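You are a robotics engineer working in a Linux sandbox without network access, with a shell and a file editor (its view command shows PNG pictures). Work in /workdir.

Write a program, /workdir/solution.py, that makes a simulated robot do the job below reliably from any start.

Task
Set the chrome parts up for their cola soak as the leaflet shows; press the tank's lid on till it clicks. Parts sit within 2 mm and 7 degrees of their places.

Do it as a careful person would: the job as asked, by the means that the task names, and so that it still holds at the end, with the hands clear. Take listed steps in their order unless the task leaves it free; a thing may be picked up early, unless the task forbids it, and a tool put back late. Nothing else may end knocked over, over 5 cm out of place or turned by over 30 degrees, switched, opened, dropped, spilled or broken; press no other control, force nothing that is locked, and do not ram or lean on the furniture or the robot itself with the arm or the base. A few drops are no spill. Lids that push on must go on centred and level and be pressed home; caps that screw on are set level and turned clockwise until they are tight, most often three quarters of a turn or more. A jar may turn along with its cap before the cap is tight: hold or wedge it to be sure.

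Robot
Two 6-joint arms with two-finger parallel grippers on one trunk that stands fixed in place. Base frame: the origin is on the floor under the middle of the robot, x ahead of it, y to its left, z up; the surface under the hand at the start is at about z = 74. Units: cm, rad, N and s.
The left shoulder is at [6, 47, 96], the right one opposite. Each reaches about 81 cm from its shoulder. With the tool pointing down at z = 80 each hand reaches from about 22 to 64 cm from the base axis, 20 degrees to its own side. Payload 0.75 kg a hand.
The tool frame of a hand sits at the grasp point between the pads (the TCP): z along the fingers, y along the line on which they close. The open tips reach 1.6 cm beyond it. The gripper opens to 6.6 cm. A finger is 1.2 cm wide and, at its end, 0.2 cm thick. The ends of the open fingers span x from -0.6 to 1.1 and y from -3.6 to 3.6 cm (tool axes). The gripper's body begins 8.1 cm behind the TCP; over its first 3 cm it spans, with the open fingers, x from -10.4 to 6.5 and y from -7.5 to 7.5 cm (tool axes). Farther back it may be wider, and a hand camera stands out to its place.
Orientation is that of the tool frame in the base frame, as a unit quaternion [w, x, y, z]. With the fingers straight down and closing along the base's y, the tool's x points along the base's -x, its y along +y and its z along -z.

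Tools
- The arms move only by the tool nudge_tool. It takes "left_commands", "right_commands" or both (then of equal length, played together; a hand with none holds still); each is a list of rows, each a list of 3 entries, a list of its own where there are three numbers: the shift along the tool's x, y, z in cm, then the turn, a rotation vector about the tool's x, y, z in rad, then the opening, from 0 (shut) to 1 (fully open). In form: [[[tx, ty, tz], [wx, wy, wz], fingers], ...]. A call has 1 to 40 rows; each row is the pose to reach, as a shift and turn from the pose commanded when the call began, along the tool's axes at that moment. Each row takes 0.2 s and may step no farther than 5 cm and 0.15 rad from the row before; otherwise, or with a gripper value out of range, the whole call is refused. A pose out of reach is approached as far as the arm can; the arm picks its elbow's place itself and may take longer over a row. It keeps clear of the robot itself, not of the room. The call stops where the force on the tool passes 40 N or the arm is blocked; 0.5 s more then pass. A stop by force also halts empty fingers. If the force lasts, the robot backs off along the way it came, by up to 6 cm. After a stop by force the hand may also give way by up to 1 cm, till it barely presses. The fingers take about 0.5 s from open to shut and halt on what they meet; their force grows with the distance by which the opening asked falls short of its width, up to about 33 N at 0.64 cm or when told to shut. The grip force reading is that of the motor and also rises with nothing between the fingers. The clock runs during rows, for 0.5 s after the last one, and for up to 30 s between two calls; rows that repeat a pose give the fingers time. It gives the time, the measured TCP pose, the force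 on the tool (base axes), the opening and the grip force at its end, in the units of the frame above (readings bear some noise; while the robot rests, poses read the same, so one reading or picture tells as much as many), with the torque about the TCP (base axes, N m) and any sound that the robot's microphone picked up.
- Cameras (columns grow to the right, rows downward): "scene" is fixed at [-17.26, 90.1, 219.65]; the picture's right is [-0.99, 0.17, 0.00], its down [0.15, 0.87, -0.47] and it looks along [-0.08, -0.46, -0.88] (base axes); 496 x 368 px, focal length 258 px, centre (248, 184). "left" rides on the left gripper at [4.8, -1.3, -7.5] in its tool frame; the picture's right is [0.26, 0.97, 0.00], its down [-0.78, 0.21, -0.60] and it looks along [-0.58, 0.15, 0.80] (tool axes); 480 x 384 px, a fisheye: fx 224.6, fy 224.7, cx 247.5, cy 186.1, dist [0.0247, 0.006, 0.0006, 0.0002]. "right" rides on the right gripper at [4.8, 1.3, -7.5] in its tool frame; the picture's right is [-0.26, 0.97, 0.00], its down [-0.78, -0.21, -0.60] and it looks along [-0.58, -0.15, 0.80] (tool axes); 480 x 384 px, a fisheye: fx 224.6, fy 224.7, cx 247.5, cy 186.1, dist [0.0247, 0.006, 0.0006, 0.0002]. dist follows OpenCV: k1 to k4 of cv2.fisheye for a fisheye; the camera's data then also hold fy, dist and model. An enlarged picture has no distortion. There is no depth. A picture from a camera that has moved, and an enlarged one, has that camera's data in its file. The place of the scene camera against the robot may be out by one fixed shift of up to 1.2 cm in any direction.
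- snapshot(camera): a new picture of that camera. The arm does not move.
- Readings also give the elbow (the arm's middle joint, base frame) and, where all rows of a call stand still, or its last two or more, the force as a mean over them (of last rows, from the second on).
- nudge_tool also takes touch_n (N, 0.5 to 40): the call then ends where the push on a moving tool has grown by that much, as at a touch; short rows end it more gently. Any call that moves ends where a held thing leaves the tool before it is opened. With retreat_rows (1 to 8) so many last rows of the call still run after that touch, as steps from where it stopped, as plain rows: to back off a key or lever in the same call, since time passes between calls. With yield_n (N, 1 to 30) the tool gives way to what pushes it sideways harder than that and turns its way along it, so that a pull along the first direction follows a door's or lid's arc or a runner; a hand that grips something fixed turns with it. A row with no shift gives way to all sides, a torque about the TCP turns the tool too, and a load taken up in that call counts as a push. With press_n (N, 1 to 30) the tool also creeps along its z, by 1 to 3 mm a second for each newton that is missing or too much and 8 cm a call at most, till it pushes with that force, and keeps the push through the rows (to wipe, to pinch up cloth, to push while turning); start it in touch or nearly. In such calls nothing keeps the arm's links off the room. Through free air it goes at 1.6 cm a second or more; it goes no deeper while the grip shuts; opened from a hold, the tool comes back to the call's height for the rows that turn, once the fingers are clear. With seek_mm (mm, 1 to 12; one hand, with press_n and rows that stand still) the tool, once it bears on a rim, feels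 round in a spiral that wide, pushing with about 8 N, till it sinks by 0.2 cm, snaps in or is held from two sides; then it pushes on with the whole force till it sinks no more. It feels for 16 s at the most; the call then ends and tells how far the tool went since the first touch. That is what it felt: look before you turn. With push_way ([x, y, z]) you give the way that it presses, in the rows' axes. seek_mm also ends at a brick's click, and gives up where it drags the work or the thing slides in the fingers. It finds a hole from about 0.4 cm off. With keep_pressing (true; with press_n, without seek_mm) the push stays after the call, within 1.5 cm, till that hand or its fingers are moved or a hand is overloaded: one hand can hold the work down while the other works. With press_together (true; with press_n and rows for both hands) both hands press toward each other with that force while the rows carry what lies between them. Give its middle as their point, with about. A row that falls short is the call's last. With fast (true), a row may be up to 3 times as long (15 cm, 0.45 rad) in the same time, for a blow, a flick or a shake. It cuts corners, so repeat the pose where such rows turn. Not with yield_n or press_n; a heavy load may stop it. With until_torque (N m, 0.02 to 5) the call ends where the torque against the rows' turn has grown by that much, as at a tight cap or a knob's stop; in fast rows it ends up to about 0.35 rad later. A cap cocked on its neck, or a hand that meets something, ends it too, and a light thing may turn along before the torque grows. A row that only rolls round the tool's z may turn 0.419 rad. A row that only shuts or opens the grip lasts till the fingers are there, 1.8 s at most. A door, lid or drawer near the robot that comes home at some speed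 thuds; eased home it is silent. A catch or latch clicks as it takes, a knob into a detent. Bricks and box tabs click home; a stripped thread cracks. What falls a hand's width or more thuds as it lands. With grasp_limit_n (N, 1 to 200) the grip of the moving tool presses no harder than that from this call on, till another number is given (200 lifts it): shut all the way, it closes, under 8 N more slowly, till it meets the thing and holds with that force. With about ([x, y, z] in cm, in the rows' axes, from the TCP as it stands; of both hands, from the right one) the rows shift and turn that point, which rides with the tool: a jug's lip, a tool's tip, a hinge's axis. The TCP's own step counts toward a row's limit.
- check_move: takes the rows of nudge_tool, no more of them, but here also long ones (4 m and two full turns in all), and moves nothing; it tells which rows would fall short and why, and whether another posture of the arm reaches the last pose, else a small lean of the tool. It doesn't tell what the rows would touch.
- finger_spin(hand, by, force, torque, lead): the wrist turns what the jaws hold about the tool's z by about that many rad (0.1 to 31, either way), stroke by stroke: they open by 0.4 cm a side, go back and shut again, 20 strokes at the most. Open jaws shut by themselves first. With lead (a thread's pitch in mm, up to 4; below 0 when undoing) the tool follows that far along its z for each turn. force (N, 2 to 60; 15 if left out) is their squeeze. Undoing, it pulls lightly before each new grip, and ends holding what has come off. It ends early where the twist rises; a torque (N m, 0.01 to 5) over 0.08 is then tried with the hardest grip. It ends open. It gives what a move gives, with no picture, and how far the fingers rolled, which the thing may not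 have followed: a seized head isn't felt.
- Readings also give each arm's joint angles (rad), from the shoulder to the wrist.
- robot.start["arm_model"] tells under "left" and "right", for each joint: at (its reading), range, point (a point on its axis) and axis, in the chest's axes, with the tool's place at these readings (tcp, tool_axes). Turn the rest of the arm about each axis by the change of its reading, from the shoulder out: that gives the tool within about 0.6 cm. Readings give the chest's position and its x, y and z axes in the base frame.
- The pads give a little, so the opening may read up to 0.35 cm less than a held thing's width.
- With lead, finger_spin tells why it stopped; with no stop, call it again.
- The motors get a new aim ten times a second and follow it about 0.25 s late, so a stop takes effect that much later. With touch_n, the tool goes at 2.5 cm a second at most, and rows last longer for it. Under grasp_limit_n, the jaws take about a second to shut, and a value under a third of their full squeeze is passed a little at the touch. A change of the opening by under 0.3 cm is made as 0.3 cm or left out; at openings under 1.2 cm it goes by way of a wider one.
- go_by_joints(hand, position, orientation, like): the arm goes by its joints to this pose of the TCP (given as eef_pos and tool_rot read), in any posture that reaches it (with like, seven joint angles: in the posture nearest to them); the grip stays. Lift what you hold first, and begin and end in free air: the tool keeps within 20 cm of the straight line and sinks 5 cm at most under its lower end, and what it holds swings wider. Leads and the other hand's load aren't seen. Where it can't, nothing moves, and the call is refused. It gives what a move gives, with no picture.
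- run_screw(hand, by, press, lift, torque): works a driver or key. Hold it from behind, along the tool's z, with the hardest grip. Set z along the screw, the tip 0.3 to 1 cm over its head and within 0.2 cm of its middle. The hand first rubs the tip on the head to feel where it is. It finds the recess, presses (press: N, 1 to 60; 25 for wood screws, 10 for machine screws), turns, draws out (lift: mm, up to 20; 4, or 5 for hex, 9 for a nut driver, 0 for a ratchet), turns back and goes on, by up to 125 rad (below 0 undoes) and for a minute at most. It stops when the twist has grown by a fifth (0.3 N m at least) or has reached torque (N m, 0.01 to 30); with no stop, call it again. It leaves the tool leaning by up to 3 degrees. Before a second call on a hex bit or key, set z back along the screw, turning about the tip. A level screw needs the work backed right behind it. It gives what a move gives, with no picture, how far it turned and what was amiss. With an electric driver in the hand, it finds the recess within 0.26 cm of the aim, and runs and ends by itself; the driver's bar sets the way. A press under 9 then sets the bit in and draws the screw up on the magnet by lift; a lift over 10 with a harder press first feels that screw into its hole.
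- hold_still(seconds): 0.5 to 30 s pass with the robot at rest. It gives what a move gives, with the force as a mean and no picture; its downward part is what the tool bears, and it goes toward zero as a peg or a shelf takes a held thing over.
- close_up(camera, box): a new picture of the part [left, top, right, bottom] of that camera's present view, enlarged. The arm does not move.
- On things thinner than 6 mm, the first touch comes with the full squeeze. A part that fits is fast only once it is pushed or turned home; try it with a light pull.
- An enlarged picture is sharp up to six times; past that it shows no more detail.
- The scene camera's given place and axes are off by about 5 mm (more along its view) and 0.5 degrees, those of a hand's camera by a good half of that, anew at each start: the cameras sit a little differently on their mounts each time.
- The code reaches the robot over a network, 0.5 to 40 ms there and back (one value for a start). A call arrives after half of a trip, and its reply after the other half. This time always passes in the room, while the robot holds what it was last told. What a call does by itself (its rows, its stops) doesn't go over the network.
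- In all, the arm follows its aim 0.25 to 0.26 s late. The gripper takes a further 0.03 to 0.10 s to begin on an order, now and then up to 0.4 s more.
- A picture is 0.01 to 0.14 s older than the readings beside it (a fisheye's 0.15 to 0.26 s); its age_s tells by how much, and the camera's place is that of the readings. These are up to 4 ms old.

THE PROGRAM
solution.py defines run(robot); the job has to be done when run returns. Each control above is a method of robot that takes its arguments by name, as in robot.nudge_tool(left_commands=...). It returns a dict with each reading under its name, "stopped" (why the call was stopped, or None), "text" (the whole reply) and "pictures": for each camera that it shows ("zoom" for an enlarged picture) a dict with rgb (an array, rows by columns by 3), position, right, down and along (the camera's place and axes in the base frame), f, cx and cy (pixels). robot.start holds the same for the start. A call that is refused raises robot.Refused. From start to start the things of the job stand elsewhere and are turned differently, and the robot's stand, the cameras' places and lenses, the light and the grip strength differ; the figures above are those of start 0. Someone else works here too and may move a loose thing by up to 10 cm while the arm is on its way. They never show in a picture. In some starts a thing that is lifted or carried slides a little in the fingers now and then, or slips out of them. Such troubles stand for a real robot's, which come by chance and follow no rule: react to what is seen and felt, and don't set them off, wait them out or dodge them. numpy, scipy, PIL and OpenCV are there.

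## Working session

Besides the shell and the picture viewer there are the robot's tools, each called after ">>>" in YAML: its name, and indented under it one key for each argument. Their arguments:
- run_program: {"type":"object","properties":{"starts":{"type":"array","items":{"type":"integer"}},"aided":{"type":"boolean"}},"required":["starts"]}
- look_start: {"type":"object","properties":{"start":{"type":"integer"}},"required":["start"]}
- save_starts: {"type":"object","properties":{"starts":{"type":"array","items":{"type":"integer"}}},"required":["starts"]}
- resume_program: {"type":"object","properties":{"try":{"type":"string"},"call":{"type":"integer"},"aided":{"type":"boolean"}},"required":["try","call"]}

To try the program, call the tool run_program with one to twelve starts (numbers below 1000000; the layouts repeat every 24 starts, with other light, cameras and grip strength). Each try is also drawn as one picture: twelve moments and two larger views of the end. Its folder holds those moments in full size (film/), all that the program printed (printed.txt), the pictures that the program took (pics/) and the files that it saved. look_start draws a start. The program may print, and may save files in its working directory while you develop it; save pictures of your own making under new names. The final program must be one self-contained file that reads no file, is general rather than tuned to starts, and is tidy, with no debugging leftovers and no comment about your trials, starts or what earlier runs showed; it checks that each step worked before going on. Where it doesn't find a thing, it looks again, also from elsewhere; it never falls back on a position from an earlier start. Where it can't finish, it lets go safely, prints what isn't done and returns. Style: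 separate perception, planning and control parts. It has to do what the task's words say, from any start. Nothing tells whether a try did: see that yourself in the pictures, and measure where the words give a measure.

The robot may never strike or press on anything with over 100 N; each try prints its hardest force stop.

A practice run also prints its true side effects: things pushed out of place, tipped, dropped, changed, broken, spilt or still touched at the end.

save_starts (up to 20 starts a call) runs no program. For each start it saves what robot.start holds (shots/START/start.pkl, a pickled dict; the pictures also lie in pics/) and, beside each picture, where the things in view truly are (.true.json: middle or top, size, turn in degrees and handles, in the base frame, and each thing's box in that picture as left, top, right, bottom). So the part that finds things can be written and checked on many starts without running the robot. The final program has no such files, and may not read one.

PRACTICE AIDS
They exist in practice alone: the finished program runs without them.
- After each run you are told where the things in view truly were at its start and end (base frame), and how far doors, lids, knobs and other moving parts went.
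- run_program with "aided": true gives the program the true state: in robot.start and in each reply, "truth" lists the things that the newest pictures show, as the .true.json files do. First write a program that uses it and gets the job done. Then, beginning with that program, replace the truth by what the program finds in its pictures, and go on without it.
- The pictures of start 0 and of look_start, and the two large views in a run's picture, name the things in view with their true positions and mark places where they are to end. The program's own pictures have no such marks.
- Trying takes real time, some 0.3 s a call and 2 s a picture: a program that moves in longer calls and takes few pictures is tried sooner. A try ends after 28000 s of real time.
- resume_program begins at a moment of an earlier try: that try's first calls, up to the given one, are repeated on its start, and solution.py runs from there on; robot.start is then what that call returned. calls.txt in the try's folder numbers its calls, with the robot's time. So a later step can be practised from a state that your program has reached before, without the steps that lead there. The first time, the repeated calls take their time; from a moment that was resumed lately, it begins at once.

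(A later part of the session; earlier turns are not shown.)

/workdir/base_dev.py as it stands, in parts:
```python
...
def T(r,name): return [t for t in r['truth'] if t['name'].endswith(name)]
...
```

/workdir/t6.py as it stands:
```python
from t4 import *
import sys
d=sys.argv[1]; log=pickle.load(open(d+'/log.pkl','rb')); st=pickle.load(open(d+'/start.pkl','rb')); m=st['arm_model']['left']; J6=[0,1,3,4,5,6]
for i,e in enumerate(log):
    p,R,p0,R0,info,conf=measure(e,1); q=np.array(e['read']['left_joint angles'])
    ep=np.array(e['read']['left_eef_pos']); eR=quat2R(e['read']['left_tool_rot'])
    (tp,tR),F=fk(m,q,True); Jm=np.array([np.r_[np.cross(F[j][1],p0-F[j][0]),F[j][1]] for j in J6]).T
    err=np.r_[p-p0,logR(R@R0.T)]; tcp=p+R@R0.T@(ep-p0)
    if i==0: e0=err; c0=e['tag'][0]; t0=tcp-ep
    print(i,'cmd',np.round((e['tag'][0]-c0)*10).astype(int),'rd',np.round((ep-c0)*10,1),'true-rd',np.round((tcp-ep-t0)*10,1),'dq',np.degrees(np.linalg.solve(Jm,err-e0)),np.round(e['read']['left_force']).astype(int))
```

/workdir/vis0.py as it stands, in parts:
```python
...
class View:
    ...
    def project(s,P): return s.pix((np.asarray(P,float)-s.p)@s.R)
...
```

```bash
cd /workdir; python3 t6.py $(ls -d runs/* | tail -1) | tr -s ' '
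```

```text
0 cmd [0 0 0] rd [-0.9 0.4 -3.1] true-rd [0. 0. 0.] dq [-0. -0. -0. -0. 0. 0.] [ 1 -1 2]
1 cmd [0 0 0] rd [-1.1 0.7 -3.6] true-rd [ 0.8 0.4 -0.6] dq [-0.11 0.05 0.05 0.07 -0.22 0.16] [0 0 1]
2 cmd [0 0 0] rd [-1.4 1. -4.1] true-rd [ 0.8 0.1 -0.7] dq [-0.07 0.11 -0.01 0.02 -0.2 0.21] [1 0 1]
3 cmd [0 0 0] rd [-1.5 1.1 -4.5] true-rd [ 0.8 0.2 -0.8] dq [-0.08 0.12 -0.02 0.03 -0.19 0.19] [0 0 1]
4 cmd [2 0 0] rd [-1.4 1.8 -5.7] true-rd [ 1. 0.4 -0.8] dq [-0.12 0.12 -0.03 0.07 -0.17 0.14] [-3 2 1]
5 cmd [4 0 0] rd [ 0. 3.3 -8.1] true-rd [ 0.9 0.5 -0.7] dq [-0.12 0.1 -0.02 0.08 -0.15 0.13] [-4 3 -1]
6 cmd [6 0 0] rd [ 2. 3.4 -7.9] true-rd [ 1. 0.1 -0.7] dq [-0.1 0.15 -0.11 0.1 -0.11 0.12] [-4 3 -1]
7 cmd [8 0 0] rd [ 4.3 3.4 -7.5] true-rd [ 0.9 0.6 -0.7] dq [-0.13 0.09 -0.01 0.09 -0.13 0.1 ] [-5 4 0]
8 cmd [10 0 0] rd [ 6.2 3.4 -7.4] true-rd [ 0.7 0.5 -0.3] dq [-0.11 0.04 0. 0.08 -0.11 0.17] [-4 3 0]
9 cmd [8 0 0] rd [ 6.3 3.3 -7.4] true-rd [ 0.9 0.6 -0.4] dq [-0.14 0.07 -0.03 0.12 -0.09 0.1 ] [-2 1 1]
10 cmd [6 0 0] rd [ 5.9 2.8 -7.5] true-rd [ 0.8 0.5 -0.3] dq [-0.13 0.05 -0.01 0.11 -0.1 0.12] [0 0 1]
11 cmd [4 0 0] rd [ 4. 3.2 -9.5] true-rd [ 0.9 0. -0.8] dq [-0.08 0.17 -0.11 0.08 -0.11 0.16] [ 3 -3 0]
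12 cmd [2 0 0] rd [ 1.9 3.2 -11.2] true-rd [ 0.9 0.3 -0.8] dq [-0.1 0.13 -0.05 0.11 -0.15 0.1 ] [ 3 -3 0]
13 cmd [0 0 0] rd [ -0.8 3.4 -13.8] true-rd [ 1. 0.2 -0.7] dq [-0.12 0.13 -0.07 0.13 -0.17 0.06] [ 4 -3 0]
14 cmd [-2 0 0] rd [ -3.8 4.1 -16.8] true-rd [ 1.1 0.4 -0.7] dq [-0.14 0.13 -0.06 0.18 -0.15 -0.03] [ 5 -3 -1]
15 cmd [-4 0 0] rd [ -5. 4.4 -17.3] true-rd [ 1. 0.5 -0.9] dq [-0.14 0.11 0.03 0.17 -0.25 -0.03] [ 5 -3 -2]
16 cmd [-6 0 0] rd [ -7.3 5.1 -18. ] true-rd [ 0.9 0.4 -0.5] dq [-0.13 0.07 0.02 0.17 -0.2 -0.03] [ 5 -4 -1]
17 cmd [-8 0 0] rd [ -9.2 4.5 -17.5] true-rd [ 0.9 0.3 -1. ] dq [-0.13 0.12 0.04 0.19 -0.29 -0.05] [ 5 -4 -1]
18 cmd [-10 0 0] rd [-11.5 4.8 -16.9] true-rd [ 1. 0.5 -0.8] dq [-0.16 0.11 0.01 0.2 -0.22 -0.08] [ 6 -3 -2]
19 cmd [-8 0 0] rd [-11.5 4.8 -16.7] true-rd [ 0.9 0.4 -0.8] dq [-0.13 0.11 0.02 0.19 -0.24 -0.05] [ 2 -1 -1]
20 cmd [-6 0 0] rd [-11. 4.6 -15.7] true-rd [ 0.9 0.5 -1. ] dq [-0.15 0.11 0.05 0.19 -0.26 -0.07] [-2 1 -2]
21 cmd [-4 0 0] rd [ -9.5 3.9 -14.1] true-rd [ 0.9 0.4 -0.6] dq [-0.14 0.08 0.02 0.17 -0.23 -0.04] [-3 1 -1]
22 cmd [-2 0 0] rd [ -6.3 3. -10.5] true-rd [ 0.4 0.3 -0.8] dq [-0.08 0.04 0.12 0.12 -0.27 0.08] [-3 2 0]
23 cmd [0 0 0] rd [-4.9 3.5 -9.5] true-rd [ 0.8 0.5 -0.6] dq [-0.12 0.06 0.05 0.11 -0.23 0.07] [-4 3 -1]
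24 cmd [0 2 0] rd [-3.2 4. -8.5] true-rd [ 0.8 0.5 -0.6] dq [-0.14 0.06 0.03 0.14 -0.19 0.05] [-2 1 0]
25 cmd [0 4 0] rd [-2.2 5.5 -8.7] true-rd [ 1.1 0.5 -0.6] dq [-0.14 0.12 -0.07 0.1 -0.13 0.07] [ 0 -2 0]
26 cmd [0 6 0] rd [-2.1 5.8 -8.8] true-rd [ 1.1 0.6 -0.6] dq [-0.15 0.11 -0.03 0.09 -0.16 0.06] [ 1 -1 0]
27 cmd [0 8 0] rd [-1.2 8.3 -9.3] true-rd [ 1.1 0.3 -0.7] dq [-0.13 0.14 -0.09 0.15 -0.13 0.03] [ 2 -2 1]
28 cmd [ 0 10 0] rd [ -2.2 11.1 -11.5] true-rd [ 1.1 0.4 -0.8] dq [-0.16 0.15 -0.08 0.18 -0.12 -0.04] [ 3 -3 1]
29 cmd [0 8 0] rd [ -2.2 11.1 -11.5] true-rd [ 1.1 0.5 -0.8] dq [-0.15 0.14 -0.07 0.17 -0.12 -0.03] [1 0 0]
30 cmd [0 6 0] rd [ -2.4 10.8 -11.4] true-rd [ 1.1 0.4 -0.8] dq [-0.16 0.16 -0.08 0.19 -0.12 -0.04] [-1 1 -1]
31 cmd [0 4 0] rd [ -3.2 9.3 -11.5] true-rd [ 1. 0.5 -0.5] dq [-0.16 0.11 -0.07 0.17 -0.1 -0.04] [-2 0 -1]
32 cmd [0 2 0] rd [ -3.3 7.2 -10.4] true-rd [ 1. 0.4 -0.7] dq [-0.14 0.12 -0.05 0.16 -0.15 -0. ] [-4 2 -1]
33 cmd [0 0 0] rd [-3.5 5.4 -9.2] true-rd [ 1. 0.6 -0.6] dq [-0.15 0.08 -0. 0.11 -0.17 0.06] [-3 2 0]
34 cmd [ 0 -2 0] rd [-2.5 3.3 -7. ] true-rd [ 0.8 0.7 -0.7] dq [-0.14 0.05 0.06 0.11 -0.22 0.08] [-4 2 -1]
35 cmd [ 0 -4 0] rd [-2.9 2. -7.9] true-rd [ 1. 0.4 -0.6] dq [-0.12 0.1 -0.04 0.1 -0.15 0.1 ] [-4 3 0]
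36 cmd [ 0 -6 0] rd [-2.6 -0.1 -7.8] true-rd [ 0.9 0.4 -0.9] dq [-0.11 0.12 -0.01 0.07 -0.2 0.15] [-4 3 -1]
37 cmd [ 0 -8 0] rd [-1.9 -1.9 -7.7] true-rd [ 0.9 0.6 -0.7] dq [-0.13 0.07 0.04 0.08 -0.21 0.13] [-4 4 0]
38 cmd [ 0 -10 0] rd [-1.9 -4.2 -7.3] true-rd [ 0.8 0.5 -0.6] dq [-0.12 0.06 0.03 0.1 -0.2 0.11] [-5 4 0]
39 cmd [ 0 -8 0] rd [-1.8 -4.2 -7.3] true-rd [ 1. 0.5 -0.5] dq [-0.13 0.08 -0.02 0.08 -0.18 0.11] [1 0 1]
40 cmd [ 0 -6 0] rd [-1.9 -4.1 -7.4] true-rd [ 0.9 0.5 -0.6] dq [-0.12 0.07 0.02 0.07 -0.21 0.12] [ 1 -1 0]
41 cmd [ 0 -4 0] rd [-2.3 -2. -9.9] true-rd [ 0.9 0.4 -0.7] dq [-0.12 0.08 0.02 0.12 -0.22 0.07] [ 3 -2 0]
42 cmd [ 0 -2 0] rd [ -1.1 -0.3 -11. ] true-rd [ 0.9 0.3 -0.8] dq [-0.11 0.11 0.01 0.1 -0.25 0.11] [ 2 -2 -1]
43 cmd [0 0 0] rd [ -1.2 -0.2 -11. ] true-rd [ 1. 0.5 -1. ] dq [-0.13 0.12 0.02 0.1 -0.25 0.08] [ 1 -1 0]
44 cmd [0 0 4] rd [ -2.2 0.7 -11.2] true-rd [ 0.7 0.6 -0.5] dq [-0.13 0.04 0.07 0.12 -0.2 0.07] [ 4 -2 -1]
45 cmd [0 0 8] rd [ -4.2 1.9 -11.5] true-rd [ 0.9 0.5 -0.8] dq [-0.13 0.08 0.05 0.15 -0.24 0.03] [ 2 -3 -2]
46 cmd [ 0 0 12] rd [ -5.2 3.6 -10.3] true-rd [ 0.9 0.5 -0.6] dq [-0.12 0.06 0.05 0.13 -0.24 0.08] [ 1 -1 -2]
47 cmd [ 0 0 16] rd [-5.3 3.6 -5.1] true-rd [ 1.1 0.7 -0.6] dq [-0.16 0.09 0.01 0.16 -0.2 0.06] [ 0 0 -3]
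48 cmd [ 0 0 20] rd [-5.5 3.6 -1.5] true-rd [ 1.2 0.8 -0.6] dq [-0.17 0.07 0.03 0.12 -0.21 0.08] [ 0 0 -3]
49 cmd [ 0 0 16] rd [-4.3 2.9 -0.9] true-rd [ 1.2 0.6 -0.5] dq [-0.16 0.09 -0.02 0.12 -0.18 0.1 ] [ 3 -2 -1]
50 cmd [ 0 0 12] rd [-3. 2. -0.3] true-rd [ 0.9 0.8 -0.5] dq [-0.15 0.04 0.06 0.09 -0.21 0.14] [ 2 -1 -1]
51 cmd [0 0 8] rd [-1.9 1. -0.1] true-rd [ 1. 0.7 -0.7] dq [-0.14 0.08 0.02 0.06 -0.19 0.15] [ 1 -1 0]
52 cmd [0 0 4] rd [-0.9 0.4 -1.2] true-rd [ 1.1 0.6 -0.6] dq [-0.14 0.11 -0.04 0.06 -0.15 0.14] [ 1 -1 2]
53 cmd [0 0 0] rd [-0.6 0.3 -2.9] true-rd [ 0.9 0.5 -0.7] dq [-0.11 0.09 -0. 0.03 -0.19 0.19] [ 2 -1 1]
54 cmd [ 0 0 -4] rd [-0.9 1.4 -7.7] true-rd [ 0.9 0.4 -0.4] dq [-0.12 0.08 -0.03 0.09 -0.14 0.1 ] [2 0 1]
55 cmd [ 0 0 -8] rd [ -1.2 1.8 -12. ] true-rd [1.1 0.4 0.7] dq [-0.14 -0.08 0.02 0.13 -0.19 0.01] [0 1 1]
56 cmd [ 0 0 -12] rd [ -0.4 1.2 -14. ] true-rd [ 0.6 0.3 -0.8] dq [-0.1 0.07 0.05 0.12 -0.23 0.06] [0 0 2]
57 cmd [ 0 0 -16] rd [ -1. 1.6 -18. ] true-rd [ 0.8 0.3 -0.6] dq [-0.12 0.07 0.02 0.14 -0.2 0.01] [ 1 -1 2]
58 cmd [ 0 0 -20] rd [ -0.7 1.5 -23.1] true-rd [ 0.7 -0. -0.8] dq [-0.09 0.12 -0.03 0.15 -0.2 -0.01] [ 1 -1 2]
59 cmd [ 0 0 -16] rd [ -1.4 1.9 -23.7] true-rd [ 0.5 0.1 -0.8] dq [-0.09 0.09 0.04 0.17 -0.23 -0.03] [0 0 0]
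60 cmd [ 0 0 -12] rd [ -3.2 3.3 -24.2] true-rd [ 0.9 0.5 -0.7] dq [-0.15 0.09 0.02 0.2 -0.2 -0.11] [-1 2 0]
61 cmd [ 0 0 -8] rd [ -4.5 3.9 -24.1] true-rd [ 1. 0.4 -0.9] dq [-0.17 0.14 -0.05 0.25 -0.18 -0.16] [ 0 1 -1]
62 cmd [ 0 0 -4] rd [ -5.1 4.6 -23.3] true-rd [ 0.9 0.5 -0.7] dq [-0.17 0.11 -0.02 0.29 -0.17 -0.17] [ 0 0 -2]
63 cmd [0 0 0] rd [ -5.9 5.1 -22.6] true-rd [ 0.8 0.5 -0.9] dq [-0.15 0.1 0.04 0.24 -0.24 -0.13] [ 0 0 -3]
64 cmd [0 0 0] rd [ -5.6 5.1 -22.1] true-rd [ 1. 0.4 -0.9] dq [-0.15 0.13 0. 0.24 -0.23 -0.12] [ 0 -1 -2]
65 cmd [0 0 0] rd [ -4.9 4.8 -21. ] true-rd [ 0.8 0.2 -0.9] dq [-0.13 0.12 0.02 0.23 -0.23 -0.08] [ 2 -1 -2]
66 cmd [0 0 0] rd [ -5. 5.1 -19.6] true-rd [ 0.8 0.5 -0.8] dq [-0.12 0.07 0.12 0.17 -0.28 -0.04] [ 0 0 -3]
67 cmd [0 0 0] rd [ -4.4 5.4 -18.6] true-rd [ 1.1 0.5 -0.7] dq [-0.16 0.12 0.01 0.2 -0.19 -0.07] [ 0 1 -1]
68 cmd [0 0 0] rd [ -4.4 5. -18.1] true-rd [ 1. 0.5 -0.7] dq [-0.14 0.09 0.04 0.19 -0.23 -0.05] [ 1 -1 -2]
69 cmd [0 0 0] rd [ -4. 4.4 -17.9] true-rd [ 1. 0.3 -0.7] dq [-0.14 0.12 -0.05 0.19 -0.16 -0.04] [ 1 0 -2]
70 cmd [0 0 0] rd [ -3.8 4.3 -17.5] true-rd [ 1. 0.5 -0.8] dq [-0.15 0.12 -0.02 0.17 -0.2 -0.06] [ 0 0 -3]
71 cmd [0 0 0] rd [ -2.9 5. -17.3] true-rd [ 0.5 -0.1 -0.6] dq [-0.04 0.11 -0.08 0.09 -0.13 -0.02] [ 1 0 -2]
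72 cmd [0 0 0] rd [ -1.6 6.4 -16.6] true-rd [ 0.7 0.3 -0.5] dq [-0.14 0.09 -0.06 0.24 -0.13 -0.08] [ 2 -2 -1]
73 cmd [0 0 0] rd [ -1.7 6.3 -16.5] true-rd [ 0.9 0.6 -1.1] dq [-0.17 0.14 -0.01 0.22 -0.22 -0.1 ] [ 2 -1 -1]
74 cmd [0 0 0] rd [ -1.3 6.7 -16.3] true-rd [ 0.7 0.5 -0.8] dq [-0.13 0.09 0.02 0.19 -0.21 -0.04] [ 1 0 -2]
75 cmd [0 0 0] rd [ -1.2 6.8 -16.1] true-rd [ 0.9 0.6 -0.9] dq [-0.16 0.11 0.02 0.21 -0.21 -0.08] [ 4 -2 -1]
```

```bash
cd /workdir; cat > kin0.py <<'EOF'
import numpy as np
from scipy.spatial.transform import Rotation as Rot
def rz(a): c,s=np.cos(a),np.sin(a); return np.array([[c,-s,0],[s,c,0],[0,0,1]])
def ry(a): c,s=np.cos(a),np.sin(a); return np.array([[c,0,s],[0,1,0],[-s,0,c]])
class Kin:
    def __init__(s,side): s.sg=-1 if side=='left' else 1; s.S=np.array([6,-47*s.sg,96.]); s.L1=np.hypot(30,6); s.b=np.arctan2(6,30); s.L2=30; s.L3=19.98
    def fk(s,q,jac=False):
        g=s.sg; A=rz(g*q[0]); E=s.S+A@ry(q[1]+s.b)[:,2]*s.L1; B=A@ry(q[1]+q[2]); W=E+B[:,2]*s.L2; C=B@rz(g*q[3]); R=C@ry(q[4])@rz(g*q[5]); p=W+R[:,2]*s.L3
        if not jac: return p,R
        ax=np.array([g*A[:,2],A[:,1],A[:,1],g*B[:,2],C[:,1],g*R[:,2]]); pt=np.array([s.S,s.S,E,W,W,W])
        return p,R,np.hstack([np.cross(ax,p-pt),ax]).T
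    def ik(s,p,R):
        d=p-s.L3*R[:,2]-s.S; az=np.arctan2(d[1],d[0]); D=np.linalg.norm(d)
        e=np.arccos(np.clip((D*D-s.L1**2-s.L2**2)/(2*s.L1*s.L2),-1,1)); u=np.arccos(d[2]/D)-np.arctan2(s.L2*np.sin(e),s.L1+s.L2*np.cos(e))
        M=(rz(az)@ry(u+e)).T@R
        return np.array([s.sg*az,u-s.b,e+s.b,s.sg*np.arctan2(M[1,2],M[0,2]),np.arccos(M[2,2]),s.sg*np.arctan2(M[2,1],-M[2,0])])
EOF
cat > t7.py <<'EOF'
from t4 import *
from kin0 import *
import sys
d=sys.argv[1]; log=pickle.load(open(d+'/log.pkl','rb')); K=Kin('left'); J6=[0,1,3,4,5,6]; A=[];B=[];C=[]
for i,e in enumerate(log):
    r=e['read']; q=np.array(r['left_joint angles'])[J6]; qc=K.ik(*e['tag']); p,R,J=K.fk(q,True)
    tau=J.T@np.r_[np.array(r['left_force'])/100,r['left_moment']]; A.append(qc-q);B.append(tau); C.append(p-r['left_eef_pos'])
    if i%3==0: print(i,np.round((qc-K.ik(*log[0]['tag']))*1000).astype(int),np.round((qc-q)*1000).astype(int),tau)
A=np.array(A);B=np.array(B); print(np.mean(C,0),np.std(C,0))
for j in range(6): c=np.polyfit(A[:,j],B[:,j],1); print(j,c,np.std(B[:,j]-np.polyval(c,A[:,j])),A[:,j].min()*1000,A[:,j].max()*1000)
EOF
python3 t7.py runs/009_start0 | tr -s ' '
```

```text
0 [0 0 0 0 0 0] [ 1 -8 0 -5 0 19] [ 0.29 -0.83 -0.83 0.04 -0.23 -0.03]
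3 [0 0 0 0 0 0] [ 1 -8 -2 -5 0 19] [-0.04 -0.66 -0.46 -0.03 -0.04 -0.01]
6 [ -8 15 -25 2 11 -9] [ 2 -5 -18 -5 7 13] [ 0.28 0.73 1.79 0.01 0.94 -0.02]
9 [-10 20 -34 3 14 -12] [ 5 -10 -8 -6 1 17] [ 0.15 -0.19 0.36 0.04 0.36 -0.01]
12 [-3 5 -8 1 3 -3] [ 7 -25 6 -8 -3 19] [ 0.18 -0.47 -1.44 0.08 -0.78 0. ]
15 [ 5 -10 16 -2 -7 6] [ 8 -37 3 -9 -2 20] [-0.27 0.69 -1.23 0.02 -0.98 0.05]
18 [ 13 -24 41 -4 -17 15] [ 9 -32 -1 -9 -2 20] [-0.62 0.45 -1.34 -0.15 -1.01 0.02]
21 [ 5 -10 16 -2 -7 6] [ 1 -18 -18 -7 7 13] [0.27 0.74 1.2 0.11 0.48 0.04]
24 [-3 -4 6 1 -2 -4] [ 1 -12 -10 -4 5 11] [ 0.28 0.32 0.68 0.04 0.33 -0.02]
27 [-14 -14 24 5 -10 -17] [ 1 -22 4 -4 -3 12] [ 0.24 -0.85 -1.23 -0.04 -0.49 -0.09]
30 [-10 -11 18 4 -7 -13] [ 6 -19 -9 -7 1 18] [-0.16 0.82 0.78 -0.06 0.27 0.01]
33 [0 0 0 0 0 0] [ 7 -8 -18 -9 5 19] [-0.09 0.16 1.03 -0.02 0.58 -0.01]
36 [ 10 11 -19 -4 8 12] [ 8 -4 -19 -9 8 20] [0.15 0.72 1.73 0.08 0.87 0.03]
39 [ 14 15 -25 -5 10 16] [ 9 -10 -8 -21 1 31] [-0.24 -0.69 -0.72 -0.08 -0.25 -0.02]
42 [ 3 4 -6 -1 3 4] [ 4 -21 -1 -12 3 19] [-0.12 0.18 -0.71 -0.02 -0.59 0. ]
45 [ 0 -11 -11 0 22 1] [ 1 -34 -5 -11 4 15] [ 0.42 0.55 -0.6 0.09 -0.67 -0.04]
48 [ 0 -27 -28 -1 54 1] [ 3 -36 -11 -12 0 16] [-0.17 1.52 0.77 -0.03 -0.07 0.05]
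51 [ 0 -11 -11 0 22 1] [ 3 -19 7 -11 -10 17] [-0.02 -0.2 -0.44 -0.02 -0.17 0.01]
54 [ 0 6 5 0 -11 0] [ 5 -9 1 -12 -4 21] [-0.55 -0.53 -0.58 -0.16 -0.14 0. ]
57 [ 0 24 19 1 -42 -1] [ 5 -5 1 -11 -6 20] [ 0.32 -1.23 -1.05 0.06 -0.27 -0.02]
60 [ 0 18 14 1 -32 -1] [ 5 -19 -7 -11 1 21] [-0.4 0.15 0.69 -0.11 0.36 0.02]
63 [0 0 0 0 0 0] [ 5 -36 -14 -12 7 22] [0.15 1.51 0.91 0.04 0.04 0.02]
66 [ 0 0 0 0 0 -60] [ 5 -30 -13 -11 3 15] [-0.02 1.43 0.73 -0.06 -0.04 -0. ]
69 [0 0 0 0 0 0] [ 5 -29 -11 -9 3 17] [-0.08 0.75 0.21 -0.04 -0.13 -0. ]
72 [ 0 0 0 0 0 60] [ 22 -29 -9 -46 3 77] [ 0.15 0.15 -0.62 0.01 -0.44 -0.03]
75 [0 0 0 0 0 0] [ 17 -27 -9 -28 3 47] [-0.26 0.01 -1.07 -0.04 -0.71 0.01]
[ 0.04 -0.04 -0.02] [0.03 0.03 0.04]
0 [-17.72 0.11] 0.23158948455770842 -2.7565213786269194 21.7197162436239
1 [-24.95 -0.26] 0.5777041363833076 -36.58538827760749 -3.5188545963689144
2 [-114.67 -0.73] 0.5204043434296398 -19.971180734451586 6.871011639395297
3 [1.81 0.02] 0.0718888464113069 -45.97261778433275 -3.303356303326378
4 [73.18 -0.14] 0.4635975519388875 -10.286487148187362 7.745300483512407
5 [ 0.18 -0.01] 0.030092658337355957 9.284540768681904 76.88881920487978
```

```bash
cd /workdir; cat > t8.py <<'EOF'
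from t4 import *
from kin0 import *
log=pickle.load(open('runs/007_start0/log.pkl','rb')); J6=[0,1,3,4,5,6]
off={'left':np.radians([0.96,1.13,-1.38,-3.16,1.5,-2.3]),'right':np.radians([.56,.07,-.11,-1.42,-.1,-3.97])}
def true(e,side):
    K=Kin(side); q=np.array(e['read'][side+'_joint angles'])[J6]; p0,R0=K.fk(q); p,R=K.fk(q+off[side]); return p,R,p0,R0
ims=[]
for i,ax,o in((4,0,0),(7,1,0),(10,1,0)):
    e=log[i]; v=View(e['pic']); p,R,p0,R0=true(e,'right'); v.p=p+R@R0.T@(v.p-p0); v.R=R@R0.T@v.R
    p,R,_,_=true(e,'left'); S=36
    a,z=np.meshgrid(np.arange(-11 if ax==0 else -9,7 if ax==0 else 9,1/S),np.arange(-16,3,1/S)); P=np.zeros(a.shape+(3,)); P[...,ax]=a; P[...,2]=z
    uv=v.project(P@R.T+p).astype(np.float32); im=cv2.remap(v.rgb,uv[...,0],uv[...,1],cv2.INTER_CUBIC); im=(255*(im/255.)**.55).astype(np.uint8)
    for k in range(-16,12):
        x=int((k-a[0,0])*S); y=int((k+16)*S); im[::4,np.clip(x,0,im.shape[1]-1)]=(255,0,0) if k%5 else (0,255,255); im[np.clip(y,0,im.shape[0]-1),::4]=(255,0,0) if k%5 else (0,255,255)
        if k%2==0: cv2.putText(im,str(k),(x-5,im.shape[0]-4),0,.4,(0,0,255),1); cv2.putText(im,str(k),(0,y+4),0,.4,(0,0,255),1)
    ims.append(im); print(e['tag'],(v.p-p)@R)
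cv2.imwrite('v/a.png',np.hstack(ims)[...,::-1])
EOF
python3 t8.py
```

```text
grip0_0 [ -0.36 -26.6   -6.28]
grip90_1 [-26.62  -0.49  -6.44]
grip90_0 [-26.62  -0.19  -6.45]
```

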